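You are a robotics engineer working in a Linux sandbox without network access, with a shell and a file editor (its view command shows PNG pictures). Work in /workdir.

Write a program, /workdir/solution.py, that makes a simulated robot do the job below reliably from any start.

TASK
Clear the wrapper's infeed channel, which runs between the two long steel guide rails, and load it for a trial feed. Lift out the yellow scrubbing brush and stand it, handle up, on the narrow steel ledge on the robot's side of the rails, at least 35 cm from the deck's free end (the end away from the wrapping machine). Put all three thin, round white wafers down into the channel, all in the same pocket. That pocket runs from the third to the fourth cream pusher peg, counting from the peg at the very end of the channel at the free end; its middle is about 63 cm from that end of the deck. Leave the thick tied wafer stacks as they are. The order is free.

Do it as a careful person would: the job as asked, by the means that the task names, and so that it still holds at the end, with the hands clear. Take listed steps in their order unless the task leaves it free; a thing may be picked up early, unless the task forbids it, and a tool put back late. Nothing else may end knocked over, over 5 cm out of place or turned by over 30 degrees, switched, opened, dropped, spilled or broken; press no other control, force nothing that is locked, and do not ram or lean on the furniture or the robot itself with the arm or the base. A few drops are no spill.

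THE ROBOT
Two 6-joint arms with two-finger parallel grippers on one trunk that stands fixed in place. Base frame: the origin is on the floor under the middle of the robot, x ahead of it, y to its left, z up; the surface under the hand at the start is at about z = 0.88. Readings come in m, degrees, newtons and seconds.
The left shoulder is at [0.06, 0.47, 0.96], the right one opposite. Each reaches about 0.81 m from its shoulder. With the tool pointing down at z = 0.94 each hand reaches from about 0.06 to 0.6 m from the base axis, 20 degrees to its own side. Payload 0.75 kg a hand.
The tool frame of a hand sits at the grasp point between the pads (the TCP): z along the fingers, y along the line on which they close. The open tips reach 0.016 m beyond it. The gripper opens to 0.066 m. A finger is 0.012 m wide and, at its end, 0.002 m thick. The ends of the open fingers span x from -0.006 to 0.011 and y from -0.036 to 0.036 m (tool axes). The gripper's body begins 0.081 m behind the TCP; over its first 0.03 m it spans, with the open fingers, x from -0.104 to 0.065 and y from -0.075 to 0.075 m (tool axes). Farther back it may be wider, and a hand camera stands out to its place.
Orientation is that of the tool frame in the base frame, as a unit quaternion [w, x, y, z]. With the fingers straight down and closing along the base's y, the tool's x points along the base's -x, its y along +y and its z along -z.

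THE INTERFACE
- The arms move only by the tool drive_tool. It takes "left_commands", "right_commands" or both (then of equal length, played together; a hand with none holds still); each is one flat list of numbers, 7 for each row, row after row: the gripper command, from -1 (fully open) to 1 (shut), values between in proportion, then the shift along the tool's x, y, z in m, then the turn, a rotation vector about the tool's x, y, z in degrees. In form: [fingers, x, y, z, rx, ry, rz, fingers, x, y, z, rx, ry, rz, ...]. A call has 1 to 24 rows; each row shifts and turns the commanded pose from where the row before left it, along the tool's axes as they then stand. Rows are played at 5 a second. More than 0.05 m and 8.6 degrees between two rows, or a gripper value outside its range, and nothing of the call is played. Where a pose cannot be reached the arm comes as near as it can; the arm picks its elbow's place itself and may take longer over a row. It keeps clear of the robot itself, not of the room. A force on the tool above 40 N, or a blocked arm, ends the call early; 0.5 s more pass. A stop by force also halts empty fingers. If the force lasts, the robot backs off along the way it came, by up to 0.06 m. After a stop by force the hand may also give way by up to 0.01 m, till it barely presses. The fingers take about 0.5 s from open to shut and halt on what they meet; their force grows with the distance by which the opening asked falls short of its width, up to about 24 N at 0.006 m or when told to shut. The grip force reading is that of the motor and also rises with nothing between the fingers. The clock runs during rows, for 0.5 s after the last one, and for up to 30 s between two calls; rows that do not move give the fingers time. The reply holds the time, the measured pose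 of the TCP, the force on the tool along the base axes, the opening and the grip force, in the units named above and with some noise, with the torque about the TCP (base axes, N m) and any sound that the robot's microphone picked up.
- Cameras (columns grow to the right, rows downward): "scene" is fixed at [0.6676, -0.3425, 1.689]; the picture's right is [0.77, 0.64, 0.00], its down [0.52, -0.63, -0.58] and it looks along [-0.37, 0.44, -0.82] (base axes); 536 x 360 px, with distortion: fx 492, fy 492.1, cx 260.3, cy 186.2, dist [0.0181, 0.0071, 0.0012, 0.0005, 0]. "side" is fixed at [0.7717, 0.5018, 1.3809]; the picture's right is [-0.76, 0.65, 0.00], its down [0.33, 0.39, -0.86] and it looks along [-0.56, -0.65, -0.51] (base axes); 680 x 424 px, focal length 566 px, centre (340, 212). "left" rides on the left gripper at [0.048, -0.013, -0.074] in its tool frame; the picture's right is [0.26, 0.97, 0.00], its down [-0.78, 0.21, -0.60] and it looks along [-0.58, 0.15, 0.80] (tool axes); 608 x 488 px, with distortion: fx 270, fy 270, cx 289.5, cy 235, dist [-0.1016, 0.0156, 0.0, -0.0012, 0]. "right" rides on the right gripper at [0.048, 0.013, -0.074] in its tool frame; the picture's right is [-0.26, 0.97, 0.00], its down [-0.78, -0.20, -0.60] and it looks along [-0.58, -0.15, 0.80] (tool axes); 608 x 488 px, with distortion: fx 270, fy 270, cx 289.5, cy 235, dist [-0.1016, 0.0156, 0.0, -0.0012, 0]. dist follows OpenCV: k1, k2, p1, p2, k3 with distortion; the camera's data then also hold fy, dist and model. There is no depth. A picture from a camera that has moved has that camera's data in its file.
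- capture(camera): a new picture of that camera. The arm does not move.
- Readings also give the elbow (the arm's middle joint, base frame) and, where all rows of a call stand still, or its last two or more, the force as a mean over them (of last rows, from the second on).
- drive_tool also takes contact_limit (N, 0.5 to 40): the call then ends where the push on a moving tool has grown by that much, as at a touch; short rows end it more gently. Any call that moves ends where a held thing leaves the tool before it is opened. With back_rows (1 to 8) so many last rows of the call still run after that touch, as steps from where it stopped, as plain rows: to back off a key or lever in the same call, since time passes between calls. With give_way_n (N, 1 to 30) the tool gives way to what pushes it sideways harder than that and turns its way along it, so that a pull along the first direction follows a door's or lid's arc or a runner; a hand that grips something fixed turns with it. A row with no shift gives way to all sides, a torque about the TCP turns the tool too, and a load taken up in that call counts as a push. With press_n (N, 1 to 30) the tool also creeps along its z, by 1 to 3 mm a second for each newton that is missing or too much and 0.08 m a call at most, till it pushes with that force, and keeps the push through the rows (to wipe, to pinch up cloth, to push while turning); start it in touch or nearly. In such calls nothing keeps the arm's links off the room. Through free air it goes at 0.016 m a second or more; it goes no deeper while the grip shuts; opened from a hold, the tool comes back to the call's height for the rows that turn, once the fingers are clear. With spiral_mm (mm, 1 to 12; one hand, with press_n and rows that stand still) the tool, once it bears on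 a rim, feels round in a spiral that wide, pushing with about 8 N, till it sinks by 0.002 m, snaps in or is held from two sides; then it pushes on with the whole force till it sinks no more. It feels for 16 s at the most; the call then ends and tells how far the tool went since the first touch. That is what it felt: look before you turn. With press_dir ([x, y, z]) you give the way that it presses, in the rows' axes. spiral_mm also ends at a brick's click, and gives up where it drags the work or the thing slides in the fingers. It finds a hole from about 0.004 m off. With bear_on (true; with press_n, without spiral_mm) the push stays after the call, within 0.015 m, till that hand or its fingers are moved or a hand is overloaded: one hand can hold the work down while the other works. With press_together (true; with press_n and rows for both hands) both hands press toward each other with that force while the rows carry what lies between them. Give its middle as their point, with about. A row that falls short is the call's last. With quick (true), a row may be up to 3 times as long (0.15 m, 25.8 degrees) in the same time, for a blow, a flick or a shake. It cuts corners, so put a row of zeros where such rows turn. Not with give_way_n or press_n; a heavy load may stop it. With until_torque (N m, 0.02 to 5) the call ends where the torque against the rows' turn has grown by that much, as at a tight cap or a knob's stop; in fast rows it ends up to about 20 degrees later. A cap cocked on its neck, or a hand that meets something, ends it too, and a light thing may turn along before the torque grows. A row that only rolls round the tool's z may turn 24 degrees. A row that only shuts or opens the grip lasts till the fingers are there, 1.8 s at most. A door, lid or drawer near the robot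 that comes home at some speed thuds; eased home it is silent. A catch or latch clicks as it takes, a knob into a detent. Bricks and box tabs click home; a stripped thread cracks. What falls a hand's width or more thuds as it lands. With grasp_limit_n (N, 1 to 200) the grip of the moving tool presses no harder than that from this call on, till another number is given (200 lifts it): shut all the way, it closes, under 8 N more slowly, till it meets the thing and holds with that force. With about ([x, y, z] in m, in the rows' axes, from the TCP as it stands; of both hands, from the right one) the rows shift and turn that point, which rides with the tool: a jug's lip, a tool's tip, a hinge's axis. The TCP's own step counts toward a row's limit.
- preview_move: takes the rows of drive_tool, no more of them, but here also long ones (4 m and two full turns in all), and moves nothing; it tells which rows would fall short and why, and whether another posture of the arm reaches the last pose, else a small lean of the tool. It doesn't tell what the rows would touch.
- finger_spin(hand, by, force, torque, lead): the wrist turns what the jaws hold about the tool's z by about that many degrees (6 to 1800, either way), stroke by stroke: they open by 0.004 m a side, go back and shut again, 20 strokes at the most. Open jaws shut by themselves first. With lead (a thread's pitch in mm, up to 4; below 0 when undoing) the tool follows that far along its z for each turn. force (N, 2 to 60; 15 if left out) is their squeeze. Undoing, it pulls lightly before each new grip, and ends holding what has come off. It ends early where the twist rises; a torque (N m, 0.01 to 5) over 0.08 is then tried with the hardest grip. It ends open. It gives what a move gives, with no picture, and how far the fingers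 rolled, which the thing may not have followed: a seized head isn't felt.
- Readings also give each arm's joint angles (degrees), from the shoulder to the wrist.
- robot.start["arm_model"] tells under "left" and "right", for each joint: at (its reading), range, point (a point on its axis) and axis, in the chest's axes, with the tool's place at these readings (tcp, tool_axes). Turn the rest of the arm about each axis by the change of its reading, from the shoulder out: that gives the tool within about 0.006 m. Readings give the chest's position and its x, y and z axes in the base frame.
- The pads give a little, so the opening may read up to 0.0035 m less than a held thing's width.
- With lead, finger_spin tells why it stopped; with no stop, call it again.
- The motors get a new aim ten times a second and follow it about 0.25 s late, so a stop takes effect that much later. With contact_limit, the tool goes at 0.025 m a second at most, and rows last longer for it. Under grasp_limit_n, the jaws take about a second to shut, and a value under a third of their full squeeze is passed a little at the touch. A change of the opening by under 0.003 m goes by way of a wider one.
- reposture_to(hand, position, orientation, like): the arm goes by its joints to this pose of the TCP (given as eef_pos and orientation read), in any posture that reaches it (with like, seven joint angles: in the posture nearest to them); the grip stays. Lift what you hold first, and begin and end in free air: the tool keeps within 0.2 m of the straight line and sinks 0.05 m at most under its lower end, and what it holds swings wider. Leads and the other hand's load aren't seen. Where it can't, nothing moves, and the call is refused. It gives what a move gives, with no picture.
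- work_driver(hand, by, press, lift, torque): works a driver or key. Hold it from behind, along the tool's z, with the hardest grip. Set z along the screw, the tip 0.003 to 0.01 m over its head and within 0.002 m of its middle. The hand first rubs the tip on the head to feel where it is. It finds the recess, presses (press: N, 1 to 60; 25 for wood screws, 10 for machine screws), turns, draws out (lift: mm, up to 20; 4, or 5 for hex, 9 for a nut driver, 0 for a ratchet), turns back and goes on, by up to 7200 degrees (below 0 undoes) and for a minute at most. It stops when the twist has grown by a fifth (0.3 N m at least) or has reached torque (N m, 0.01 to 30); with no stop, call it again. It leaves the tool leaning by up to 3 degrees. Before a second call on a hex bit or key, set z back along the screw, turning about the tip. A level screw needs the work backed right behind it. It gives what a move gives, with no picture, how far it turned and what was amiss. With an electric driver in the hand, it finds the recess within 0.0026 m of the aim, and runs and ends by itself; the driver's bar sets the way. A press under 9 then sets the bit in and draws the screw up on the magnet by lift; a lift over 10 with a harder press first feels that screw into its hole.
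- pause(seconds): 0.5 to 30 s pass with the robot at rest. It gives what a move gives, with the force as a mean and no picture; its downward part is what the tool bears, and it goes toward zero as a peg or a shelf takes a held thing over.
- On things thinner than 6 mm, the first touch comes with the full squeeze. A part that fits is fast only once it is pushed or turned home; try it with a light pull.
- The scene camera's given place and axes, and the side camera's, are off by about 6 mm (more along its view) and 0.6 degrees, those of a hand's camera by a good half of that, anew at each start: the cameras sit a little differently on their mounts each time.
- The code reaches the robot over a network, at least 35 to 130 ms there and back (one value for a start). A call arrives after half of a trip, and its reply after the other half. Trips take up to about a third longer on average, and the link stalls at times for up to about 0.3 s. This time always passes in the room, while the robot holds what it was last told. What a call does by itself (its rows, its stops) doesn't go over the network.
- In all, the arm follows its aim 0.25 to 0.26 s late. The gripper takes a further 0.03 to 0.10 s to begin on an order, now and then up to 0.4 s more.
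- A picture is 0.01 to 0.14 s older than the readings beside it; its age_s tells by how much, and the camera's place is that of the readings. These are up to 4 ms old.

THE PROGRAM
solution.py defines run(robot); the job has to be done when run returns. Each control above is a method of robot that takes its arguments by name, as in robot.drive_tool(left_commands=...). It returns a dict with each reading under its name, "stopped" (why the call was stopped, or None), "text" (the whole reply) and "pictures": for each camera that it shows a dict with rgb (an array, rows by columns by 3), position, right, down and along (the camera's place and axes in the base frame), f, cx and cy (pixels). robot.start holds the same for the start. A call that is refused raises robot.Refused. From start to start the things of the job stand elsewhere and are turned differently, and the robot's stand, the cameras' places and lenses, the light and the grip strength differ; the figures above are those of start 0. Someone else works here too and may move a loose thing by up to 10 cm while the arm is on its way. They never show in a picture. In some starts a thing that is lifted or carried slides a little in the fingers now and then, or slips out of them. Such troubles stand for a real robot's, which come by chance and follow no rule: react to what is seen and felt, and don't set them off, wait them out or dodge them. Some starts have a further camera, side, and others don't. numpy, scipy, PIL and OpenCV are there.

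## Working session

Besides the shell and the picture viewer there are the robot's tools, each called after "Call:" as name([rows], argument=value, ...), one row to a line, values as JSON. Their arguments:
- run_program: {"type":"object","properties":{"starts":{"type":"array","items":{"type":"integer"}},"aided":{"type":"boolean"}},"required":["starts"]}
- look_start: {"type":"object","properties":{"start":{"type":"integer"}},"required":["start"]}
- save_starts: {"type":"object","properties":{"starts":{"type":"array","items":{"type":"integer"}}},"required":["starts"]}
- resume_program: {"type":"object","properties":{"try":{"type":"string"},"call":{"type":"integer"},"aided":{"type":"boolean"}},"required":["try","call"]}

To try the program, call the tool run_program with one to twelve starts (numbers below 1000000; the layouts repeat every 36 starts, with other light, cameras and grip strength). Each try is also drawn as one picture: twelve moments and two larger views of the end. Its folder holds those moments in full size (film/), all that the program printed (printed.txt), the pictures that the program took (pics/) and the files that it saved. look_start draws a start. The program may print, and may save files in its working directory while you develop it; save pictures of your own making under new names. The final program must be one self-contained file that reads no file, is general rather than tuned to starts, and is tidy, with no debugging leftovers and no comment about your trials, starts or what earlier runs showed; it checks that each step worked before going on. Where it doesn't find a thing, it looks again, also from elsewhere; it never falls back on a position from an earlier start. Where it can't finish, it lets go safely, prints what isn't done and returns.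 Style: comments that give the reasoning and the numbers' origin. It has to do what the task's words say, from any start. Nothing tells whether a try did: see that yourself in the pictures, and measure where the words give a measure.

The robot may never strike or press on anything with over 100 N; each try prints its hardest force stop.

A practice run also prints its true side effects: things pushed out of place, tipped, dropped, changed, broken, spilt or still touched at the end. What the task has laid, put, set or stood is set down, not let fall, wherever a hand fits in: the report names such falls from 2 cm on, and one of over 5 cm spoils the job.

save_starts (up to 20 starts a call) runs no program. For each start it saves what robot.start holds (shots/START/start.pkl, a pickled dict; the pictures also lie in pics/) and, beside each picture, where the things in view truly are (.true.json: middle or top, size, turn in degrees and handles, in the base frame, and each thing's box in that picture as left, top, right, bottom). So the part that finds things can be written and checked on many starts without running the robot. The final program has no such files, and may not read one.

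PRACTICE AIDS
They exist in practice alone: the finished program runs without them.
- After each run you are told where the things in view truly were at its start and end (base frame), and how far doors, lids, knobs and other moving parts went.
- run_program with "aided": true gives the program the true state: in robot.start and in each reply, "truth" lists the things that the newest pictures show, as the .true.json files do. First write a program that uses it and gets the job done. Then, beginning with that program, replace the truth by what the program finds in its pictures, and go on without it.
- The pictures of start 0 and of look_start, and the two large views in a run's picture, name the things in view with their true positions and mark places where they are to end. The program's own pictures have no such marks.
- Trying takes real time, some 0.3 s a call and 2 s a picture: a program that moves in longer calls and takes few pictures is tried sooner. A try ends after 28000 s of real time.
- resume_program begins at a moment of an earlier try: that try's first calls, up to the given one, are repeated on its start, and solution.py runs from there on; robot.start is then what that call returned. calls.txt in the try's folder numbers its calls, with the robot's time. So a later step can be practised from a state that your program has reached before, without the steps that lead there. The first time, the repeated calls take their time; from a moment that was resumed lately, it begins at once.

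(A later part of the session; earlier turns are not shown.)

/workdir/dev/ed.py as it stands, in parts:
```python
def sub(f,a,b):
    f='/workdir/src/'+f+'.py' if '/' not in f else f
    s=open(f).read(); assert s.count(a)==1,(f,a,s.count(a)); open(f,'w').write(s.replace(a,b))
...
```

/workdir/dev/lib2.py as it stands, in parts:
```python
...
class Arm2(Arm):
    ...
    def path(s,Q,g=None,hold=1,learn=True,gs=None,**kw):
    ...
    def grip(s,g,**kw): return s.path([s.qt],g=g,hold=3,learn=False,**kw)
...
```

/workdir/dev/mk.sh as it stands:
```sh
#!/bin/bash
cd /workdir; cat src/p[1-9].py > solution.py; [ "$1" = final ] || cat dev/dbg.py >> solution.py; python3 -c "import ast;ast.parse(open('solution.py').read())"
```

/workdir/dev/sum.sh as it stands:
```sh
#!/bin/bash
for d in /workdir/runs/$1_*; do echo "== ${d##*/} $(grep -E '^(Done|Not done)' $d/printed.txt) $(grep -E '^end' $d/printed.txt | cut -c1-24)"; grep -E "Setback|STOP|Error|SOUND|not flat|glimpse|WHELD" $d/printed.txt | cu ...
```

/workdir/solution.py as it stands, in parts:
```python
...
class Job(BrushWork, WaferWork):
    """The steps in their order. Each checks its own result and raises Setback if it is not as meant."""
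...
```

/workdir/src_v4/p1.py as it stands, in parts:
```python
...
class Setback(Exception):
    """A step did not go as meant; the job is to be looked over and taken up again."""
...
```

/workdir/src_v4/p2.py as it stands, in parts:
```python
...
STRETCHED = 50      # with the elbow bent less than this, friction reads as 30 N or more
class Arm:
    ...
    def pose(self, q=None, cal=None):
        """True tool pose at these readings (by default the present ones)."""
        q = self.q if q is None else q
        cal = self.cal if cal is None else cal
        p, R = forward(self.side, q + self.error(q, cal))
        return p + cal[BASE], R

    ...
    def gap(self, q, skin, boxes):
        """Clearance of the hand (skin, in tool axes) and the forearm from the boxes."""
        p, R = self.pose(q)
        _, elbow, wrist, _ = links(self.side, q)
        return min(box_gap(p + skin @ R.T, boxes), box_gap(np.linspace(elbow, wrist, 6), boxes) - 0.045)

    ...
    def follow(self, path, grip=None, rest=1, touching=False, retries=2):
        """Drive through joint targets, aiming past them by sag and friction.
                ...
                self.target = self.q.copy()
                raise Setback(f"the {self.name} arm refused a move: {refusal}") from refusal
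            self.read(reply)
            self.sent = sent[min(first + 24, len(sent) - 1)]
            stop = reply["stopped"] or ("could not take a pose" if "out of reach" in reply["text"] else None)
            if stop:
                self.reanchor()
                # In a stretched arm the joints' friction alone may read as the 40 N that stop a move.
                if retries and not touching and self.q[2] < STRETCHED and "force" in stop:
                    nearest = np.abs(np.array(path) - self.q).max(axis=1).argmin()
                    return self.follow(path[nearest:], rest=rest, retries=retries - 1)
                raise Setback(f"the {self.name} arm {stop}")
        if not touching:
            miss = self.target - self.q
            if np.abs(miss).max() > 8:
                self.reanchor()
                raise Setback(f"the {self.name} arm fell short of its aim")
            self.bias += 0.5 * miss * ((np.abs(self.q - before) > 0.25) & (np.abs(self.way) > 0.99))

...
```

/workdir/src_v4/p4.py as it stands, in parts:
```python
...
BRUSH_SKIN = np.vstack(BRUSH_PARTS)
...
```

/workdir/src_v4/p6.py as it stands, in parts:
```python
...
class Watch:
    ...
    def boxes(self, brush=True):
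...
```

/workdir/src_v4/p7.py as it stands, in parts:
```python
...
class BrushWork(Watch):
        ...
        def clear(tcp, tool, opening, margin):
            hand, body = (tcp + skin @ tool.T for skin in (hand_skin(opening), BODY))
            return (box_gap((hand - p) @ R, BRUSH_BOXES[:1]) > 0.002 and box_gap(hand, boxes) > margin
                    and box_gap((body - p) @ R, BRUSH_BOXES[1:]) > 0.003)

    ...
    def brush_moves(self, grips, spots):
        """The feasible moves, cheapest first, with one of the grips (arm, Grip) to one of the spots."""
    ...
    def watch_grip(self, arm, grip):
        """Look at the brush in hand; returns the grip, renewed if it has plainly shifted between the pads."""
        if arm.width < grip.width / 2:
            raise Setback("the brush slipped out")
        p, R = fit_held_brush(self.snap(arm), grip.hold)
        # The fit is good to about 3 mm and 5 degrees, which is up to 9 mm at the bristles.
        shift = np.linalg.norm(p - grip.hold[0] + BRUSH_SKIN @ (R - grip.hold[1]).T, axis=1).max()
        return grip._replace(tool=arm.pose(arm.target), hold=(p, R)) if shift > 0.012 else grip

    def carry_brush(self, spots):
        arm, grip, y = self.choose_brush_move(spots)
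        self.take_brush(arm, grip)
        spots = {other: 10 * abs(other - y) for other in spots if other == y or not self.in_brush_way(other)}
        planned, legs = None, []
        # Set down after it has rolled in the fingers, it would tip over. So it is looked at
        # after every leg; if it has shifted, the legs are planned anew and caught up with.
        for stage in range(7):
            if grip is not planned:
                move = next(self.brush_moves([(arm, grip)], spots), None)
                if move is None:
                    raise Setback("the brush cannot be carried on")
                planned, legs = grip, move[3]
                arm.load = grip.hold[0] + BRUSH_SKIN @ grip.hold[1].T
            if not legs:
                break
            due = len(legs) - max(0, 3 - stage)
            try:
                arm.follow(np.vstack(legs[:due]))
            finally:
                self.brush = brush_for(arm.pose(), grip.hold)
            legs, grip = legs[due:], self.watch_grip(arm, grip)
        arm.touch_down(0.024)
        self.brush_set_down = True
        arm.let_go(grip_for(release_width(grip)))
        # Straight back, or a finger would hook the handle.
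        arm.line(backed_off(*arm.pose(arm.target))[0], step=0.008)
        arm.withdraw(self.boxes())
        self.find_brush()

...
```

```bash
cd /workdir; cat > /tmp/e.py <<'EOF'
import sys; sys.path.insert(0,'dev')
from ed import *
sub('p7','''"""Look at the brush in hand; returns the grip, renewed if it has plainly shifted between the pads."""''',
 '''"""Look at the brush in hand; returns the grip as it is now, with a new hold if it has plainly shifted."""''')
sub('p7','''        return grip._replace(tool=arm.pose(arm.target), hold=(p, R)) if shift > 0.012 else grip
''','''        return grip._replace(tool=arm.pose(arm.target), hold=(p, R) if shift > 0.012 else grip.hold)
''')
sub('p7','''        planned, legs = None, []
''','''        planned, legs, boxes = None, [], self.boxes(brush=False)
''')
sub('p7','''            if grip is not planned:
                move = next(self.brush_moves([(arm, grip)], spots), None)
                if move is None:
                    raise Setback("the brush cannot be carried on")
                planned, legs = grip, move[3]
                arm.load = grip.hold[0] + BRUSH_SKIN @ grip.hold[1].T
''','''            if grip.hold is not planned:
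                arm.load = grip.hold[0] + BRUSH_SKIN @ grip.hold[1].T
                move = next(self.brush_moves([(arm, grip)], spots), None)
                if move is not None:
                    planned, legs = grip.hold, move[3]
                # At full stretch there may be no new plan; then the old one's next leg will do, if it is clear.
                elif len(legs) < 2 or any(arm.gap(q, arm.load, boxes) < 0.008 for q in legs[0]):
                    raise Setback("the brush cannot be carried on")
''')
sub('p2','''                if retries and not touching and self.q[2] < STRETCHED and "force" in stop:
                    nearest = np.abs(np.array(path) - self.q).max(axis=1).argmin()
                    return self.follow(path[nearest:], rest=rest, retries=retries - 1)
''','''                if retries and self.q[2] < STRETCHED and "force" in stop:
                    nearest = np.abs(np.array(path) - self.q).max(axis=1).argmin()
                    return self.follow(path[nearest:], rest=rest, touching=touching, retries=retries - 1)
''')
EOF
python3 /tmp/e.py && dev/mk.sh && awk 'length>120' src/*.py; cat src/p8.py
```

```text
# --------------------------------------------------------------------------
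# The wafers
# --------------------------------------------------------------------------

PRESS = 0.007           # aiming this far into a wafer presses with 5 to 10 N, as the arm gives about 1 mm a newton
INSET = 0.007           # a wafer ready to be pinched has its centre this far inside the edge
TIP_GAP = 0.007         # the lower fingertip rises this far outside the edge, whose lip it could catch on
PINCH_PITCH = 16        # as level as the finger slide can be brought over the robot's base plate
WAFER_RIM = np.insert(ring(24) * WAFER_R, 1, 0.0, axis=1)      # a pinched wafer's rim, in tool axes
LAY_AHEAD = 0.04        # a wafer is laid this far past the pocket's middle, to keep the fingers off the peg behind


def wafer_hold(arm, heading, pitch):
    """Tool axes that hold a wafer with one finger over it and one under; the arms mirror each other."""
    return frame(aim(heading * arm.side, pitch), UP * arm.side)


class Sliding(Watch):
    """Slides a lying wafer by pressing on it with the shut fingertips."""

    def route_is_free(self, route):
        """Whether a wafer can slide along the route without coming any closer than it is to what is near."""
        points, level = subdivide(route, 0.01), self.surface(route[0])[0]
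        gaps = [np.linalg.norm(points - other, axis=1) - 2 * WAFER_R for other in self.wafers
                if np.linalg.norm(other - route[0]) > 0.04 and self.surface(other)[0] == level]
        for low, high in self.boxes():
            if high[2] > level + 0.005:
                outside = np.maximum(np.maximum(low[:2] - points, points - high[:2]), 0)
                gaps.append(np.linalg.norm(outside, axis=1) - WAFER_R)
        return (all(self.surface(point)[0] == level for point in points)
                and all(gap.min() >= min(0.006, gap[0] - 0.001) for gap in gaps))

    def slide_pose(self, centre, R, height):
        """TCP with the lowest corner of the shut fingertips this high over the wafer.

        They touch it 6 mm from its centre away from the edge, so that it cannot be tipped over the edge.
        """
        corners = np.array([[x, y, TIP] for x in (-0.006, 0.011) for y in (-0.002, 0.002)]) @ R.T
        lowest = corners[:, 2].min()
        weights = np.exp((lowest - corners[:, 2]) / 0.002)
        level, edge = self.surface(centre)
        shift = [0.006 if centre[0] - edge < 0.06 or level == DECK else -0.006, 0]
        return at_height(centre + shift - weights @ corners[:, :2] / weights.sum(), level + WAFER_T + height - lowest)

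    def slide_hover(self, centre, R):
        """TCP above a wafer, drawn aside so that the camera sees all of it past the fingers."""
        return self.on_wafer(centre) - R[:, 2] * 0.045 + UP * 0.037 - R[:, 0] * 0.03

    def plan_slide(self, arm, route):
        """Tool axes for sliding a wafer along the route, and the joints to look at it from."""
        skin, boxes, options = hand_skin(0.0), self.boxes(), []
        for pitch, heading, roll in itertools.product((82, 70, 60, 52), range(-90, 91, 22), (0, 40, -40, 80, -80)):
            R = frame(aim(heading, pitch), aim(heading + 90, 0)) @ turn(2, roll)
            ends = arm.solve_all([(self.slide_hover(point, R), R) for point in (route[0], route[-1])])
            if ends is not None and min(q[4] for q in ends) > 30:
                # In a stretched arm the joints' friction alone reads as nearly the 40 N that stop a move.
                stretch = max(0.0, 65 - min(q[2] for q in ends))
                cost = 0.4 * np.abs(ends[0] - arm.q).max() + 1.5 * (90 - pitch) + 0.3 * abs(ends[0][3]) + 3 * stretch
                options.append((cost, len(options), R))
        for cost, _, R in sorted(options):
            # The fingertips are checked as if 12 mm higher, since they are meant to touch.
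            poses = [(self.slide_hover(route[0], R), R)]
            poses += [(self.slide_pose(point, R, 0.012), R) for point in subdivide(route, 0.03)]
            poses += [(self.slide_hover(route[-1], R), R)]
            path = clear_path(arm, poses, skin, boxes, 0.011)
            if path is not None:
                return cost, R, path[0]
        return None

    def slide_to(self, wafer, goals, arms=None):
        """Slide a wafer to the first goal that it has a free way to; returns its new centre and a view of it."""
        for goal in np.array(goals):
            lanes = [wafer[0], self.cx + OUTER_LANE, self.cx - 0.2, self.cx - 0.155]
            routes = [[wafer, goal]] + [[wafer, np.array([x, wafer[1]]), np.array([x, goal[1]]), goal] for x in lanes]
            for route in filter(self.route_is_free, routes):
                plans = [(arm, plan) for arm in arms or self.arms if (plan := self.plan_slide(arm, route))]
                if plans:
                    # A change of arms has to be worth its time.
                    arm, (_, R, hover) = min(plans, key=lambda o: o[1][0] + 30 * (o[0] is not self.active))
                    return self.slide(arm, route, R, hover)
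        return None

    def come_over(self, arm, wafer, R, hover):
        """Look at a wafer from the hover joints, then bring the fingertips just over it; returns its centre."""
        self.go(arm, hover, grip=1)
        if arm.width > 0.001:
            arm.set_grip(1)
        view = self.snap(arm)
        centre, seen_in = self.find_wafer(arm, wafer, view)
        if np.linalg.norm(centre - wafer) > 0.012:
            raise Setback("a wafer has been moved")
        if seen_in is not view:
            self.go(arm, hover, grip=1)
        arm.line(self.slide_pose(centre, R, 0.012), R, step=0.015)
        arm.settle()
        return centre

    @staticmethod
    def press(arm, touch):
        """Press the fingertips on a wafer that they should meet about this TCP; returns the aim that does it."""
        arm.line(touch, step=0.005, touching=True)
        # The aim is set from the height that they have got to, till they sink no farther.
        for _ in range(3):
            height = arm.pose()[0][2]
            pressed = at_height(touch, height - PRESS)
            arm.line(pressed, step=0.005, touching=True)
            if height - arm.pose()[0][2] < 0.002:
                break
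        return pressed

    def slide(self, arm, route, R, hover):
        start = self.come_over(arm, route[0], R, hover)
        # Had it been moved just now, the fingertips might shove it off the deck by its rim.
        # They hide most of it from here, so in case of doubt it is looked at again from above.
        glimpse = fit_disc(self.snap(arm), start, self.on_wafer(start)[2], 0.2)
        if glimpse is None or np.linalg.norm(glimpse[0] - start) > 0.008:
            arm.line(self.slide_hover(start, R))
            start = self.come_over(arm, route[0], R, hover)
        # A short slide is a correction, meant from wherever the wafer is seen to be.
        short_way = np.linalg.norm(route[-1] - route[0]) < 0.02
        route = [start] + [point + (start - route[0]) * short_way for point in route[1:]]
        origin = arm.pose()[0] - self.slide_pose(start, R, 0.012)
        pressed = self.press(arm, self.slide_pose(start, R, 0.0)) - at_height(start, 0.0)
        path = arm.solve_all([(at_height(point, 0.0) + pressed, R) for point in subdivide(route, 0.009)[1:]])
        if path is None:
            raise Setback("a wafer cannot be slid that far")
        self.forget_wafer(start)
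        self.wafers.append(route[-1])
        arm.follow(path, touching=True)
        # The soft arm trails by some millimetres; the wafer is where the fingertips are, so that is made up.
        for _ in range(2):
            short = at_height(at_height(route[-1], 0.0) + pressed + origin - arm.pose()[0], 0.0)
            if np.linalg.norm(short) > 0.0012:
                arm.line(arm.pose(arm.target)[0] + 0.8 * short, step=0.003, touching=True)
        # Slacken the sideways pull before lifting, or it would flick the wafer on.
        arm.line(at_height(arm.pose()[0], arm.pose(arm.target)[0][2]), touching=True)
        arm.line(arm.pose()[0] + UP * 0.014, step=0.004, touching=True)
        arm.line(self.slide_hover(route[-1], R))
        return self.find_wafer(arm, route[-1], self.snap(arm))


class WaferWork(Sliding):
    """Brings a wafer to the edge, pinches it there and lays it in the pocket."""

    def __init__(self, robot):
        super().__init__(robot)
        self.loader = self.lay_pose = self.lay_width = None
        self.pile_seen = False      # whether the wafer laid last was seen to lie flat in the pocket

    def lay_poses(self, arm, heading, pitch, held=TIP + INSET + TIP_GAP):
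        """Tool axes, and the TCP over the pocket, down in it, drawn out from under the wafer, and clear.

        held is how far the wafer's centre lies beyond the TCP.
        """
        R = wafer_hold(arm, heading, pitch)
        ahead = aim(heading * arm.side, 0)
        sine, cosine = np.sin(np.radians(pitch)), np.cos(np.radians(pitch))
        # Falling flat about its leading rim, the wafer's centre comes back toward the near wall.
        # It is led by that much, as far as the far wall allows with 3.5 mm to spare.
        room = WALL - 0.0035 - WAFER_R * np.hypot(ahead[1], ahead[0] * cosine)
        lead = np.clip(room, 0, WAFER_R * (1 - cosine) * ahead[0])
        floor = DECK + WAFER_T * self.loaded
        centre = [self.cx + lead, self.y0 - LAY_AHEAD * arm.side, floor + 0.002 + WAFER_R * sine]
        down = centre - R[:, 2] * held
        slope = aim(-90 * arm.side, pitch + 8)
        over = down + slope * (RAIL_TOP + 0.014 - floor) / slope[2]
        out = down + [0, 0.03 * arm.side, 0.003]
        return R, over, down, out, out - aim(heading * arm.side, 68) * 0.06

    def choose_loader(self):
        """The arm, heading, pitch and opening that let a wafer down lowest.

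        The wafer sinks on the lower finger as the jaws open. The more nearly the hand points
        along the channel, the farther that finger can open down between the rails.
        """
        boxes, options = self.boxes(brush=False), []
        for arm, heading, pitch in itertools.product(self.arms, range(-80, -25, 10), range(42, 61, 3)):
            R, *stages = self.lay_poses(arm, heading, pitch)
            path = arm.solve_all([(p, R) for p in stages])
            if path is None or min(q[2] for q in path) < Q_LOW[2] + 5 or min(q[4] for q in path) < 28:
                continue
            for width in np.arange(OPENING, 0.011, -0.009):
                if all(arm.gap(q, hand_skin(width), boxes) > 0.005 for q in path[1:]):
                    lower_tip = stages[1] + R @ [0, -arm.side * width / 2, TIP]
                    # A nearly straight elbow follows badly, so it counts against a posture.
                    strain = max(0.0, 45 - min(q[2] for q in path)) * 0.0005
                    options.append((lower_tip[2] + strain, len(options), arm, heading, pitch, width))
                    break
        if not options:
            raise Setback("the pocket is out of reach")
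        self.loader, *self.lay_pose, self.lay_width = min(options)[2:]

    def pinch_poses(self, centre, inset, heading):
        """Tool axes, how far beyond the TCP the wafer's centre will be, and the TCP at each stage of the pinch."""
        arm = self.loader
        R = wafer_hold(arm, heading, PINCH_PITCH)
        ahead, upward = aim(heading * arm.side, 0), R[:, 1] * arm.side
        # A turned fingertip reaches nearer to the edge with its corner.
        reach = (inset + TIP_GAP + 0.008 * abs(ahead[1])) / ahead[0]
        tip = at_height(centre, self.surface(centre)[0]) - ahead * reach

        def tcp(lower_tip, width):
            return lower_tip - R[:, 2] * TIP + upward * width / 2

        under = tcp(tip - UP * 0.012, OPENING)
        back = under - ahead * 0.035
        raised = tcp(tip + UP * 0.002, OPENING)
        # Shut, the wafer slopes with the fingers and its far rim is still on the deck.
        shut = tcp(tip + UP * ((WAFER_R + reach) * np.sin(np.radians(PINCH_PITCH)) + 0.001), 0.0)
        return R, TIP + reach, back + UP * 0.085, back, under, raised, shut

    def plan_carry(self, start, heading, held):
        """Joint path from the pinch to over the pocket: low along the ledge, crossing the rail only there."""
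        arm, boxes = self.loader, self.boxes()
        lay_heading, lay_pitch = self.lay_pose
        R, over, *_ = self.lay_poses(arm, *self.lay_pose, held)
        end = over + R[:, 2] * held
        first = start + wafer_hold(arm, heading, PINCH_PITCH)[:, 2] * held
        floor = self.surface(first)[0]
        high = end[2] - WAFER_R * np.sin(np.radians(lay_pitch))
        skin = np.vstack([hand_skin(WAFER_T), WAFER_RIM + [0, 0, held]])
        levels = (floor + 0.022, max(floor + 0.022, high), DECK + BRUSH_TOP + 0.02)
        lanes = self.cx + np.array([-0.19, -0.245]) if floor == DECK else [first[0] + 0.015]
        for level, lane, share in itertools.product(levels, lanes, (1.0, 0.6, 0.2)):
            # Each key is x, y and lowest z of the wafer, the tool's heading and its pitch.
            middle = heading + (lay_heading - heading) * share
            keys = [[*first[:2], floor + 0.001, heading, PINCH_PITCH],
                    [first[0] + 0.01, first[1], floor + 0.02, heading, 26],
                    [lane, first[1], level, heading, lay_pitch],
                    [lane, end[1], level, middle, lay_pitch],
                    [lane + 0.02, end[1], max(level, high), middle, lay_pitch],
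                    [end[0], end[1], max(level, high), lay_heading, lay_pitch],
                    [end[0], end[1], high, lay_heading, lay_pitch]]
            scale = np.array([1, 1, 1, 0.003, 0.003])      # 6 degrees count as one step of 18 mm
            steps = subdivide(np.array(keys) * scale, 0.018)[1:] / scale
            # Where the tool swings past the line of the forearm, it has to dip to keep the wrist bent.
            swing = np.sin(np.pi * np.clip((steps[:, 3] - heading) / (lay_heading - heading), 0, 1))
            for dip in (0, 12, 24):
                poses = []
                for (x, y, z, h, pitch), bend in zip(steps, swing):
                    R = wafer_hold(arm, h, pitch + dip * bend)
                    poses.append((np.array([x, y, z - WAFER_R * R[2, 2]]) - R[:, 2] * held, R))
                path = arm.solve_all(poses)
                if (path is not None and min(q[4] for q in path) > 22
                        and all(arm.gap(q, skin, boxes) > 0.008 for q in path[2:])):
                    return path
        return None

    def plan_pinch(self, centre, inset, headings=(0, -12, 12, -24)):
        """The heading in which the loader can pinch a wafer here, and its way to the pocket; or None."""
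        for heading in headings:
            R, held, *stages = self.pinch_poses(centre, inset, heading)
            # The fingers are meant to come close here; the rest of the hand is checked.
            if clear_path(self.loader, [(p, R) for p in stages], BODY, self.boxes(), 0.006):
                path = self.plan_carry(stages[-1], heading, held)
                if path is not None:
                    return heading, path
        return None

    def pinch_places(self, wafer):
        """Places on the edge, nearest first, about which the loader can pinch a wafer squarely."""
        x = self.surface(wafer)[1] + INSET
        # Not far out on the other arm's side, where the loader is at full stretch.
        ys = np.arange(-0.04, 0.27, 0.02) * self.loader.side
        for y in sorted(ys, key=lambda y: abs(y - wafer[1]) + 0.3 * abs(y - self.y0)):
            if all(self.plan_pinch(np.array([x, y + dy]), INSET, [0]) for dy in (-0.012, 0.012)):
                yield np.array([x, y])

    def inset(self, centre, view):
        """How far inside the edge a wafer's centre lies, by the deck's edge beside it where that shows."""
        level, edge = self.surface(centre)
        if level == DECK:
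            points = find_line(view, self.cx, EDGE, 0.006, centre[1] + np.array([-0.09, -0.06, 0.06, 0.09]))
            edge = np.median(points[:, 0]) if len(points) > 1 else edge
        return centre[0] - edge

    def bring_to_edge(self):
        """Slide the handiest wafer to the edge, within the loader's reach; returns its centre and inset."""
        arm = self.loader
        for wafer in sorted(self.wafers, key=lambda w: -w[1] * arm.side * (w[1] * arm.side < 0.25) + 0.3 * w[0]):
            place = next(self.pinch_places(wafer), None)
            if place is not None and np.linalg.norm(wafer - place) < 0.02:
                break
            # A long slide may end some millimetres off, so it stops short of the brink.
            result = self.slide_to(wafer, [goal + [0.004, 0] for goal in itertools.islice(self.pinch_places(wafer), 9)])
            if result is not None:
                wafer = result[0]
                break
        else:
            raise Setback("no wafer has a free way to the edge")
        # The hand will pass close by the brush, which someone may have moved.
        if min(abs(self.brush[0][1] - y) for y in (wafer[1], self.y0)) < 0.4:
            self.find_brush()
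        centre, view = self.find_wafer(arm, wafer)
        for _ in range(5):
            inset = self.inset(centre, view)
            if abs(inset - INSET) < 0.004:
                return centre, inset
            result = self.slide_to(centre, [centre + [INSET - inset, 0]], [arm])
            if result is None:
                break
            centre, view = result
        raise Setback("a wafer could not be brought to the edge")

    def pinch(self, centre, inset):
        """Take the wafer by its overhang; returns how far beyond the TCP it is held, and its way to the pocket."""
        arm = self.loader
        plan = self.plan_pinch(centre, inset)
        if plan is None:
            raise Setback("the wafer cannot be pinched where it lies")
        heading, path = plan
        R, held, above, back, under, raised, shut = self.pinch_poses(centre, inset, heading)
        self.go(arm, arm.solve(above, R), grip=-1)
        arm.line(back)
        arm.settle(0.003)
        arm.line(under, step=0.008)
        arm.settle()
        # Rise to the wafer with open jaws first: caught under the deck's lip, the hand will not follow.
        arm.line(raised, step=0.004, touching=True)
        if arm.pose()[0][2] < raised[2] - 0.006:
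            arm.line(back, step=0.008, touching=True)
            raise Setback("the lower finger met the edge")
        arm.line(shut, step=0.004, grip=1, rest=3, touching=True)
        self.forget_wafer(centre)
        if not 0.0012 < arm.width < 0.008:
            raise Setback("the jaws did not close on the wafer")
        arm.load = WAFER_RIM + [0, 0, held]
        return held, path

    def lay(self, held):
        """From over the pocket, let the wafer down into it."""
        arm = self.loader
        R, over, down, out, clear = self.lay_poses(arm, *self.lay_pose, held)
        arm.line(over + (down - over) * 0.25, step=0.007)
        arm.settle(0.004)
        arm.line(down, step=0.007, touching=True)
        if arm.width < 0.0012:
            raise Setback("the wafer slipped out")
        # The wafer sinks on the lower finger, which then slides out from under it.
        arm.let_go(grip_for(self.lay_width))
        arm.line(out, step=0.003, touching=True)
        arm.line(clear, step=0.012)

    def load_wafer(self):
        """Bring one wafer into the pocket."""
        if not self.wafers:
            self.search_ledge(3 - self.loaded)
        if not self.wafers:
            raise Setback("no further wafer was found")
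        if self.loader is None:
            self.choose_loader()
        arm = self.loader
        held, path = self.pinch(*self.bring_to_edge())
        try:
            arm.follow(path)
            self.lay(held)
        except Setback as setback:
            print("Setback:", setback)
            self.recover()
        self.account_for(arm.parted_at)

    def account_for(self, place):
        """Find out where the wafer that left the hand at this place has come to lie."""
        def missing():
            return len(self.wafers) < max(known + 1, 3 - self.loaded)

        X, known, tried = place[0] - self.cx, len(self.wafers), []
        # Short of the channel's middle, it may have stayed on the near rail or on the ledge.
        while X < -WALL / 2 and missing() and len(tried) < 3:
            tried.append(self.look_with_either(at_height(place, DECK), distance=0.26, unlike=tried))
            self.note_wafers(tried[-1])
        if X > RAIL_FOOT - 0.02 and missing():
            self.pile_seen = self.lies_in_pocket(self.loaded + 1)
            if not self.pile_seen:
                self.search_ledge(3 - self.loaded, sides=1)
            # One that is nowhere outside is taken to be in the pocket, so that the next is laid above it.
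            self.loaded += missing()
```

Call:
run_program(starts=[776342,652238,304920,26247,873330,266445])

```text
start 776342: the program ran to its end; ended at 438 s after 262 calls; force stops 0; side effects: none; picture: runs/036_start776342/film.png
truly, at the start (base frame, m): scrubbing brush middle [0.55, -0.028, 0.922], turned 90.0 degrees; rear ledge top [0.355, 0.27, 0.88], turned 90.0 degrees; single sago wafer middle [0.392, -0.125, 0.882], turned 101.0 degrees; tail feed pocket top [0.55, -0.023, 0.88], turned 90.0 degrees; single sago wafer middle [0.31, -0.243, 0.882], turned -175.0 degrees; single sago wafer middle [0.381, -0.362, 0.882], turned -136.0 degrees; medium tied wafer stack middle [0.35, 0.65, 0.917], turned 90.0 degrees; long tied wafer stack middle [0.55, 0.567, 0.916], turned 90.0 degrees; long tied wafer stack middle [0.35, 0.8, 0.917], turned 90.0 degrees; chain pusher middle [0.55, 0.73, 0.882], slid to -0.0 (shut -0.104, open 0.004); short tied wafer stack middle [0.55, 0.83, 0.916], turned 90.0 degrees; chain pusher middle [0.55, -0.345, 0.882], slid to -0.0 (shut -0.104, open 0.004); chain pusher middle [0.55, -0.13, 0.882], slid to -0.0 (shut -0.104, open 0.004); fanned tied wafer stack middle [0.55, 0.354, 0.916], turned 90.0 degrees; long tied wafer stack middle [0.74, 0.57, 0.917], turned 98.0 degrees; chain carrier middle [0.546, 0.418, 0.794], slid to 0.0 (shut -1.008, open 1.104)
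truly, at the end (base frame, m): scrubbing brush middle [0.388, 0.265, 0.922], turned 90.0 degrees; rear ledge top [0.355, 0.27, 0.88], turned 90.0 degrees; single sago wafer middle [0.547, 0.011, 0.887], turned -178.0 degrees; tail feed pocket top [0.55, -0.023, 0.88], turned 90.0 degrees; single sago wafer middle [0.547, 0.008, 0.882], turned -94.0 degrees; single sago wafer middle [0.547, 0.011, 0.891], turned -53.0 degrees; medium tied wafer stack middle [0.35, 0.65, 0.917], turned 90.0 degrees; long tied wafer stack middle [0.55, 0.567, 0.916], turned 90.0 degrees; fanned tied wafer stack middle [0.55, 0.354, 0.916], turned 90.0 degrees; chain pusher middle [0.55, -0.345, 0.882], slid to -0.0 (shut -0.104, open 0.004); chain pusher middle [0.55, -0.559, 0.873], slid to -0.0 (shut -0.095, open 0.013); chain pusher middle [0.55, 0.3, 0.882], slid to -0.0 (shut -0.104, open 0.004); sliding guide rail middle [0.623, 0.337, 0.903], slid to 0.0 (shut 0.0, open 0.03)
truly, parts that move: chain pusher slides from -104 (shut) to 4 (open) mm: -0 at the start, -0 to -0 on the way, -0 at the end; chain carrier slides from -1008 (shut) to 1104 (open) mm: 0 at the start, 0 to 0 on the way, 0 at the end; chain pusher slides from -95 (shut) to 13 (open) mm: -0 at the start, -0 to -0 on the way, -0 at the end; sliding guide rail slides from 0 (shut) to 30 (open) mm: 0 at the start, 0 to 0 on the way, 0 at the end; tail clamp knob turns from 0 (shut) to 180 (open) degrees: 0 at the start, 0 to 0 on the way, 0 at the end; chain carrier slides from -244 (shut) to 1868 (open) mm: 0 at the start, 0 to 0 on the way, 0 at the end; chain carrier slides from -148 (shut) to 1965 (open) mm: 0 at the start, 0 to 0 on the way, 0 at the end; chain carrier slides from -31 (shut) to 2082 (open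) mm: 0 at the start, 0 to 0 on the way, 0 at the end
                                                                                                                                                                                                                                                                                                                                                                                                                                                                                                                                                                                                                                                                                                                                                                                                                                                                                                                                                                                                                                                                                                                                                                                                                                                                                                                                                                                                                                                                                                                                                                                                                                                                                                                                                                                                                                                                                                                                                                                                                                                                                                                                                                                                                                                                                                                                                                                                                                          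                                                                                                                                                        .

start 652238: the program ran to its end; ended at 452 s after 279 calls; force stops 0; side effects: none; picture: runs/036_start652238/film.png
truly, at the start (base frame, m): scrubbing brush middle [0.55, 0.122, 0.922], turned 90.0 degrees; rear ledge top [0.355, 0.42, 0.88], turned 90.0 degrees; single sago wafer middle [0.402, 0.114, 0.882], turned 119.0 degrees; tail feed pocket top [0.55, 0.127, 0.88], turned 90.0 degrees; single sago wafer middle [0.399, -0.055, 0.882], turned 92.0 degrees; single sago wafer middle [0.386, -0.207, 0.882], turned 59.0 degrees; chain pusher middle [0.55, 0.235, 0.882], slid to -0.0 (shut -0.104, open 0.004); chain pusher middle [0.55, -0.195, 0.882], slid to -0.0 (shut -0.104, open 0.004); chain pusher middle [0.55, 0.02, 0.882], slid to -0.0 (shut -0.104, open 0.004); chain carrier middle [0.546, -0.077, 0.794], slid to 0.0 (shut -0.363, open 1.749); chain pusher middle [0.55, -0.077, 0.782], slid to -0.0 (shut -0.004, open 0.104); chain carrier middle [0.546, 0.02, 0.794], slid to 0.0 (shut -0.46, open 1.653); chain pusher middle [0.55, 0.45, 0.882], slid to -0.0 (shut -0.104, open 0.004); chain carrier middle [0.546, 0.353, 0.794], slid to 0.0 (shut -0.793, open 1.32)
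truly, at the end (base frame, m): scrubbing brush middle [0.387, 0.397, 0.922], turned 87.0 degrees; rear ledge top [0.355, 0.42, 0.88], turned 90.0 degrees; single sago wafer middle [0.549, 0.088, 0.882], turned 36.0 degrees; tail feed pocket top [0.55, 0.127, 0.88], turned 90.0 degrees; single sago wafer middle [0.548, 0.088, 0.887], turned 7.0 degrees; single sago wafer middle [0.549, 0.088, 0.891], turned -20.0 degrees; fanned tied wafer stack middle [0.55, 0.504, 0.916], turned 90.0 degrees; wafer crumb middle [0.452, 0.262, 0.926], turned 95.0 degrees; chain pusher middle [0.55, 0.45, 0.882], slid to -0.0 (shut -0.104, open 0.004); chain pusher middle [0.55, -0.409, 0.873], slid to -0.0 (shut -0.095, open 0.013); sliding guide rail middle [0.623, 0.487, 0.903], slid to 0.0 (shut 0.0, open 0.03)
truly, parts that move: chain pusher slides from -104 (shut) to 4 (open) mm: -0 at the start, -0 to -0 on the way, -0 at the end; chain carrier slides from -363 (shut) to 1749 (open) mm: 0 at the start, 0 to 0 on the way, 0 at the end; chain pusher slides from -4 (shut) to 104 (open) mm: -0 at the start, -0 to -0 on the way, -0 at the end; chain carrier slides from -460 (shut) to 1653 (open) mm: 0 at the start, 0 to 0 on the way, 0 at the end; chain carrier slides from -793 (shut) to 1320 (open) mm: 0 at the start, 0 to 0 on the way, 0 at the end; sliding guide rail slides from 0 (shut) to 30 (open) mm: 0 at the start, 0 to 0 on the way, 0 at the end; chain pusher slides from -95 (shut) to 13 (open) mm: -0 at the start, -0 to -0 on the way, -0 at the end; chain carrier slides from -890 (shut) to 1223 (open) mm: 0 at the start, 0 to 0 on the way, 0 at the end
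                                                                                                                                                                                                                                                                                                                                                                                                                                                                                                                                                                                                                                                                                                                                                                                                                                                                                                                                                                                                                                                                                                                                                                                                                                                                                                                                                                                                                                                                                                                                                                                                                                                                                                                                                                                                                                                                                                                                                                                                                                                                                                                                                                                                                                                                                                                                                                                                                                                                                                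                                                                                                  .

start 304920: the program ran to its end; ended at 473 s after 281 calls; force stops 0; side effects: none; picture: runs/036_start304920/film.png
truly, at the start (base frame, m): scrubbing brush middle [0.55, 0.022, 0.922], turned 90.0 degrees; rear ledge top [0.355, 0.32, 0.88], turned 90.0 degrees; single sago wafer middle [0.395, 0.118, 0.882], turned -166.0 degrees; single sago wafer middle [0.355, -0.089, 0.882], turned 59.0 degrees; single sago wafer middle [0.303, -0.206, 0.882], turned -84.0 degrees; wafer crumb middle [0.452, 0.162, 0.926], turned 95.0 degrees; chain pusher middle [0.55, -0.08, 0.882], slid to -0.0 (shut -0.104, open 0.004); chain pusher middle [0.55, -0.295, 0.882], slid to -0.0 (shut -0.104, open 0.004); chain pusher middle [0.55, 0.135, 0.882], slid to -0.0 (shut -0.104, open 0.004); chain carrier middle [0.546, -0.177, 0.794], slid to 0.0 (shut -0.363, open 1.749); chain carrier middle [0.546, -0.08, 0.794], slid to 0.0 (shut -0.46, open 1.653); chain pusher middle [0.55, -0.177, 0.782], slid to -0.0 (shut -0.004, open 0.104); chain carrier middle [0.546, 0.038, 0.794], slid to 0.0 (shut -0.578, open 1.534); chain pusher middle [0.55, 0.35, 0.882], slid to -0.0 (shut -0.104, open 0.004); chain carrier middle [0.546, 0.253, 0.794], slid to 0.0 (shut -0.793, open 1.32); fanned tied wafer stack middle [0.55, 0.404, 0.916], turned 90.0 degrees
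truly, at the end (base frame, m): scrubbing brush middle [0.386, 0.294, 0.922], turned 90.0 degrees; rear ledge top [0.355, 0.32, 0.88], turned 90.0 degrees; single sago wafer middle [0.551, -0.01, 0.887], turned 124.0 degrees; tail feed pocket top [0.55, 0.027, 0.88], turned 90.0 degrees; single sago wafer middle [0.547, -0.009, 0.882], turned -22.0 degrees; single sago wafer middle [0.551, -0.011, 0.891], turned -162.0 degrees; fanned tied wafer stack middle [0.55, 0.404, 0.916], turned 90.0 degrees; medium tied wafer stack middle [0.35, 0.7, 0.917], turned 90.0 degrees; long tied wafer stack middle [0.55, 0.617, 0.916], turned 90.0 degrees; chain pusher middle [0.55, 0.565, 0.882], slid to -0.0 (shut -0.104, open 0.004); chain pusher middle [0.55, -0.509, 0.873], slid to -0.0 (shut -0.095, open 0.013); chain pusher middle [0.55, 0.35, 0.882], slid to -0.0 (shut -0.104, open 0.004); sliding guide rail middle [0.623, 0.387, 0.903], slid to 0.0 (shut 0.0, open 0.03); chain pusher middle [0.55, -0.295, 0.882], slid to -0.0 (shut -0.104, open 0.004); wafer crumb middle [0.452, 0.162, 0.926], turned 95.0 degrees
truly, parts that move: chain pusher slides from -104 (shut) to 4 (open) mm: -0 at the start, -0 to -0 on the way, -0 at the end; chain carrier slides from -363 (shut) to 1749 (open) mm: 0 at the start, 0 to 0 on the way, 0 at the end; chain carrier slides from -460 (shut) to 1653 (open) mm: 0 at the start, 0 to 0 on the way, 0 at the end; chain pusher slides from -4 (shut) to 104 (open) mm: -0 at the start, -0 to -0 on the way, -0 at the end; chain carrier slides from -578 (shut) to 1534 (open) mm: 0 at the start, 0 to 0 on the way, 0 at the end; chain carrier slides from -793 (shut) to 1320 (open) mm: 0 at the start, 0 to 0 on the way, 0 at the end; chain pusher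 slides from -95 (shut) to 13 (open) mm: -0 at the start, -0 to -0 on the way, -0 at the end; sliding guide rail slides from 0 (shut) to 30 (open) mm: 0 at the start, 0 to 0 on the way, 0 at the end
                                                                                                                                                                                                                                                                                                                                                                                                                                                                                                                                                                                                                                                                                                                                                                                                                                                                                                                                                                                                                                                                                                                                                                                                                                                                                                                                                                                                                                                                                                                                                                                                                                                                                                                                                                                                                                                                                                                                                                                                                                                                                                                                                                                                                                                                                         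                                                                                                                                                                                                                                                                                                         .

start 26247: the program ran to its end; ended at 445 s after 268 calls; force stops 0; side effects: none; picture: runs/036_start26247/film.png
truly, at the start (base frame, m): scrubbing brush middle [0.65, 0.222, 0.922], turned 90.0 degrees; rear ledge top [0.455, 0.52, 0.88], turned 90.0 degrees; single sago wafer middle [0.48, 0.152, 0.882], turned -153.0 degrees; single sago wafer middle [0.498, 0.045, 0.882], turned -83.0 degrees; single sago wafer middle [0.497, -0.088, 0.882], turned -25.0 degrees; chain pusher middle [0.65, 0.12, 0.882], slid to -0.0 (shut -0.104, open 0.004); chain pusher middle [0.65, -0.095, 0.882], slid to -0.0 (shut -0.104, open 0.004); chain pusher middle [0.65, 0.335, 0.882], slid to -0.0 (shut -0.104, open 0.004)
truly, at the end (base frame, m): scrubbing brush middle [0.482, 0.493, 0.922], turned 88.0 degrees; rear ledge top [0.455, 0.52, 0.88], turned 90.0 degrees; single sago wafer middle [0.652, 0.192, 0.882], turned 151.0 degrees; tail feed pocket top [0.65, 0.227, 0.88], turned 90.0 degrees; single sago wafer middle [0.652, 0.189, 0.887], turned -138.0 degrees; single sago wafer middle [0.653, 0.191, 0.891], turned -83.0 degrees
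truly, parts that move: chain pusher slides from -104 (shut) to 4 (open) mm: -0 at the start, -0 to -0 on the way, -0 at the end; chain carrier slides from -793 (shut) to 1320 (open) mm: 0 at the start, 0 to 0 on the way, 0 at the end; sliding guide rail slides from 0 (shut) to 30 (open) mm: 0 at the start, 0 to 0 on the way, 0 at the end; chain carrier slides from -890 (shut) to 1223 (open) mm: 0 at the start, 0 to 0 on the way, 0 at the end; chain carrier slides from -578 (shut) to 1534 (open) mm: 0 at the start, 0 to 0 on the way, 0 at the end; chain carrier slides from -460 (shut) to 1653 (open) mm: 0 at the start, 0 to 0 on the way, 0 at the end; chain carrier slides from -363 (shut) to 1749 (open) mm: 0 at the start, 0 to 0 on the way, 0 at the end; chain pusher slides from -4 (shut) to 104 (open) mm: -0 at the start, -0 to -0 on the way, -0 at the end
                                                                                                                                                                                                                                                                                                                                                                                                                                                                                                                                                                                                                                                                                                                                                                                                                                                                                                                                                                                                                                                                                                                                                                                                                                                                                                                                                                                                                                                                                                                                                                                         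                                                                                                                                                                                                                                                                                                                                                                                                                                                                                                                                                                                                                                                                                                                                                                                                                                                                                                                                                                                                         .

start 873330: the program ran to its end; ended at 417 s after 243 calls; force stops 0; side effects: none; picture: runs/036_start873330/film.png
truly, at the start (base frame, m): scrubbing brush middle [0.55, -0.078, 0.922], turned 90.0 degrees; rear ledge top [0.355, 0.22, 0.88], turned 90.0 degrees; single sago wafer middle [0.348, 0.237, 0.882], turned 178.0 degrees; tail feed pocket top [0.55, -0.073, 0.88], turned 90.0 degrees; single sago wafer middle [0.322, 0.118, 0.882], turned 115.0 degrees; single sago wafer middle [0.365, -0.223, 0.882], turned -91.0 degrees; chain pusher middle [0.55, 0.035, 0.882], slid to -0.0 (shut -0.104, open 0.004); chain pusher middle [0.55, 0.25, 0.882], slid to -0.0 (shut -0.104, open 0.004); fanned tied wafer stack middle [0.55, 0.304, 0.916], turned 90.0 degrees; chain pusher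 middle [0.55, -0.609, 0.873], slid to -0.0 (shut -0.095, open 0.013); chain carrier middle [0.546, 0.035, 0.794], slid to 0.0 (shut -0.675, open 1.438); sliding guide rail middle [0.623, 0.287, 0.903], slid to 0.0 (shut 0.0, open 0.03)
truly, at the end (base frame, m): scrubbing brush middle [0.385, -0.242, 0.922], turned 91.0 degrees; rear ledge top [0.355, 0.22, 0.88], turned 90.0 degrees; single sago wafer middle [0.547, -0.038, 0.891], turned -101.0 degrees; tail feed pocket top [0.55, -0.073, 0.88], turned 90.0 degrees; single sago wafer middle [0.549, -0.038, 0.887], turned -163.0 degrees; single sago wafer middle [0.547, -0.038, 0.882], turned -10.0 degrees; medium tied wafer stack middle [0.35, 0.6, 0.917], turned 90.0 degrees; long tied wafer stack middle [0.55, 0.517, 0.916], turned 90.0 degrees; chain pusher middle [0.55, 0.465, 0.882], slid to -0.0 (shut -0.104, open 0.004); chain pusher middle [0.55, -0.395, 0.882], slid to -0.0 (shut -0.104, open 0.004); fanned tied wafer stack middle [0.55, 0.304, 0.916], turned 90.0 degrees; long tied wafer stack middle [0.35, 0.75, 0.917], turned 90.0 degrees; chain pusher middle [0.55, -0.609, 0.873], slid to -0.0 (shut -0.095, open 0.013)
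truly, parts that move: chain pusher slides from -104 (shut) to 4 (open) mm: -0 at the start, -0 to -0 on the way, -0 at the end; chain pusher slides from -95 (shut) to 13 (open) mm: -0 at the start, -0 to -0 on the way, -0 at the end; chain carrier slides from -675 (shut) to 1438 (open) mm: 0 at the start, 0 to 0 on the way, 0 at the end; sliding guide rail slides from 0 (shut) to 30 (open) mm: 0 at the start, 0 to 0 on the way, 0 at the end; chain carrier slides from -148 (shut) to 1965 (open) mm: 0 at the start, 0 to 0 on the way, 0 at the end; chain carrier slides from -363 (shut) to 1749 (open) mm: 0 at the start, 0 to 0 on the way, 0 at the end; tail clamp knob turns from 0 (shut) to 180 (open) degrees: 0 at the start, 0 to 0 on the way, 0 at the end; chain carrier slides from -460 (shut) to 1653 (open) mm: 0 at the start, 0 to 0 on the way, 0 at the end
                                                                                                                                                                                                                                                                                                                                                                                                                                                                                                                                                                                                                                                                                                                                                                                                                                                                                                                                                                                                                                                                                                                                                                                                                                                                                                                                                                                                                                                                                                                                                                                       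                                                                                                                                                                                                                                                                                                                                                                                                                                                                                                                                                                                                                                                                                                                                                                                                                                                                                                                                                                                                           .

start 266445: the program ran to its end; ended at 446 s after 270 calls; force stops 0; side effects: none; picture: runs/036_start266445/film.png
truly, at the start (base frame, m): scrubbing brush middle [0.65, 0.222, 0.922], turned 90.0 degrees; rear ledge top [0.455, 0.52, 0.88], turned 90.0 degrees; single sago wafer middle [0.425, 0.142, 0.882], turned -180.0 degrees; single sago wafer middle [0.471, -0.003, 0.882], turned 96.0 degrees; single sago wafer middle [0.485, -0.113, 0.882], turned -87.0 degrees; chain pusher middle [0.65, 0.335, 0.882], slid to -0.0 (shut -0.104, open 0.004); chain pusher middle [0.65, 0.12, 0.882], slid to -0.0 (shut -0.104, open 0.004); chain pusher middle [0.65, -0.095, 0.882], slid to -0.0 (shut -0.104, open 0.004)
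truly, at the end (base frame, m): scrubbing brush middle [0.488, 0.493, 0.922], turned 88.0 degrees; rear ledge top [0.455, 0.52, 0.88], turned 90.0 degrees; single sago wafer middle [0.653, 0.193, 0.882], turned 122.0 degrees; tail feed pocket top [0.65, 0.227, 0.88], turned 90.0 degrees; single sago wafer middle [0.652, 0.189, 0.887], turned 42.0 degrees; single sago wafer middle [0.651, 0.189, 0.891], turned -141.0 degrees
truly, parts that move: chain pusher slides from -104 (shut) to 4 (open) mm: -0 at the start, -0 to -0 on the way, -0 at the end; sliding guide rail slides from 0 (shut) to 30 (open) mm: 0 at the start, 0 to 0 on the way, 0 at the end; chain pusher slides from -95 (shut) to 13 (open) mm: -0 at the start, -0 to -0 on the way, -0 at the end; tail clamp knob turns from 0 (shut) to 180 (open) degrees: 0 at the start, 0 to 0 on the way, 0 at the end; chain carrier slides from -793 (shut) to 1320 (open) mm: 0 at the start, 0 to 0 on the way, 0 at the end; chain carrier slides from -363 (shut) to 1749 (open) mm: 0 at the start, 0 to 0 on the way, 0 at the end; chain carrier slides from -675 (shut) to 1438 (open) mm: 0 at the start, 0 to 0 on the way, 0 at the end; chain pusher slides from -4 (shut) to 104 (open) mm: -0 at the start, -0 to -0 on the way, -0 at the end
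                                                                                                                                                                                                                                                                                                                                                                                                                                                                                                                                                                                                                                                                                                                                                                                                                                                                                                                                                                                                                                                                                                                                                                                                                                                                                                                                                                                                                                                                                                                                                                                                                                                                                                                                                                                                                                                                                                                                                                                                                                                                                                                                                                                                                                                                                                                                                                                                                                                                                                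                                                                                                  .
```

```bash
cd /workdir; dev/sum.sh 036 | grep -v WHELD; grep -E "MOVE|HELD up" runs/036_start776342/printed.txt | cut -c1-170; grep -E "MOVE|HELD up" runs/036_start652238/printed.txt | cut -c1-170
```

```text
== 036_start26247 Done. end 445 s, 268 calls    
== 036_start266445 Done. end 446 s, 270 calls    
== 036_start304920 Done. end 473 s, 281 calls    
      1 Setback: a wafer is not where it was
== 036_start652238 Done. end 452 s, 279 calls    
== 036_start776342 Done. end 438 s, 262 calls    
== 036_start873330 Done. end 417 s, 243 calls    
      1 Setback: a wafer is not where it was
   MOVE left w 0.022 op 0.048 d8 [ 0.27 -0.76 -0.59] -> [0.386 0.265 0.894] x [ 0.  1. -0.] up [-0.  0.  1.] [6, 10, 17, 2]
   MOVE left w 0.022 op 0.048 d8 [ 0.27 -0.76 -0.59] -> [0.386 0.265 0.894] x [ 0.  1. -0.] up [-0.  0.  1.] [6, 10, 17, 2]
   HELD up [ 0.01 -0.    1.  ] slide [-4.  0.  0.] w 0.0246
   HELD up [0. 0. 1.] slide [-4.  0.  0.] w 0.0245
   HELD up [ 0.   -0.01  1.  ] slide [-4.  0.  0.] w 0.0245
   HELD up [ 0.01 -0.02  1.  ] slide [-2.  0.  2.] w 0.0245
   MOVE left w 0.022 op 0.048 d16 [ 0.06 -0.67 -0.74] -> [0.386 0.392 0.894] x [-0.  1.  0.] up [-0. -0.  1.] [6, 14, 16, 2]
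   MOVE left w 0.022 op 0.048 d16 [ 0.06 -0.67 -0.74] -> [0.386 0.392 0.894] x [-0.  1.  0.] up [-0. -0.  1.] [6, 14, 16, 2]
   HELD up [ 0.08 -0.    1.  ] slide [-3. -0.  3.] w 0.0221
   HELD up [0.05 0.   1.  ] slide [-3.  0.  3.] w 0.0221
   HELD up [ 0.04 -0.    1.  ] slide [-3.  0.  3.] w 0.0221
   HELD up [0.03 0.   1.  ] slide [-3.  0.  3.] w 0.0221
```

```bash
cd /workdir; for s in 304920 873330; do echo == $s; grep -B7 -A12 "Setback" runs/036_start$s/printed.txt | cut -c1-150; done
dev/mk.sh; cat >> solution.py <<'EOF'

_wg = Job.watch_grip
_inj = dict(n=0, block=False)
def _wgi(self, arm, grip):
    g = _wg(self, arm, grip); _inj['n'] += 1
    _inj['block'] = _inj['n'] <= 2
    if _inj['n'] == 1: g = g._replace(hold=(g.hold[0] + 0.0, g.hold[1] + 0.0)); print('INJECT new hold')
    return g
Job.watch_grip = _wgi
_bm2 = Job.brush_moves
def _bmi(self, grips, spots):
    if _inj['block']: print('INJECT no plan'); return iter(())
    return _bm2(self, grips, spots)
Job.brush_moves = _bmi
EOF
```

```text
== 304920
 116.7 #70   >find_brush
   brush X -0.163 [0.387 0.295 0.922] [0. 1. 0.] [0. 0. 1.]
 124.1 #76 >load_wafer
 124.1 #76  >bring_to_edge
 124.1 #76   >slide left [[0.3952 0.1198],[0.2859 0.12  ]] <(3, 3)> [45.607  24.7244 73.1311  0.0065 73.6404 21.587 ]
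 129.5 #78    <find_wafer [[0.3943 0.1197],V78]
 138.6 #86    <find_wafer [[0.3951 0.119 ],V86]
Setback: a wafer is not where it was
 156.2 #97 >recover
 158.2 #98 >load_wafer
 158.2 #98  >bring_to_edge
 158.2 #98   >slide right [[ 0.3557 -0.0883],[ 0.2859 -0.04  ]] <(3, 3)> [49.6985 22.8864 76.1975 -0.5792 73.4336 45.9258]
 170.8 #103    <find_wafer [[ 0.3554 -0.0892],V103]
 179.1 #109    <find_wafer [[ 0.3556 -0.0887],V109]
 191.6 #118    <find_wafer [[ 0.2889 -0.0372],V118]
 191.6 #118   <slide [[ 0.2889 -0.0372],V118]
 191.6 #118   >find_brush
   brush X -0.163 [0.387 0.295 0.922] [0. 1. 0.] [0. 0. 1.]
 201.9 #123   <find_wafer [[ 0.289  -0.0361],V123]
 201.9 #123   <inset 0.0144
== 873330
  64.1 #40  >find_brush
   brush X 0.000 [ 0.545 -0.081  0.922] [0.01 1.   0.  ] [0. 0. 1.]
  76.1 #46  >search_ledge 3
  76.1 #46  >carry_brush {32}
   MOVE right w 0.022 op 0.048 d16 [ 0.16  0.66 -0.73] -> [ 0.379 -0.247  0.894] x [-0.  1. -0.] up [0. 0. 1.] [6, 14, 10, 2]
  76.1 #46   >slide right [[ 0.361  -0.2259],[ 0.2954 -0.093 ]] <(3, 3)> [ 38.0424   8.5789  96.6713  -2.7203  79.907  129.005 ]
  81.1 #48    <find_wafer [[ 0.3605 -0.2259],V48]
Setback: a wafer is not where it was
  85.5 #53 >recover
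  87.5 #54 >move_brush
  87.5 #54  >find_brush
   brush X 0.000 [ 0.545 -0.081  0.922] [0.01 1.   0.  ] [0. 0. 1.]
  91.2 #56  >search_ledge 3
  93.3 #58  >carry_brush {32}
   MOVE right w 0.022 op 0.048 d16 [ 0.16  0.66 -0.73] -> [ 0.379 -0.247  0.894] x [-0.  1. -0.] up [0. 0. 1.] [6, 14, 10, 2]
  93.3 #58   >slide right [[ 0.3492 -0.1598],[ 0.2954 -0.093 ]] <(3, 3)> [45.2853 22.8187 76.2216 -1.9341 86.7572 55.4492]
  96.0 #60    <find_wafer [[ 0.3505 -0.1599],V60]
 108.9 #70    <find_wafer [[ 0.2973 -0.0922],V70]
 108.9 #70   <slide [[ 0.2973 -0.0922],V70]
   MOVE right w 0.022 op 0.048 d16 [ 0.16  0.66 -0.73] -> [ 0.379 -0.247  0.894] x [-0.  1. -0.] up [0. 0. 1.] [6, 14, 10, 2]
```

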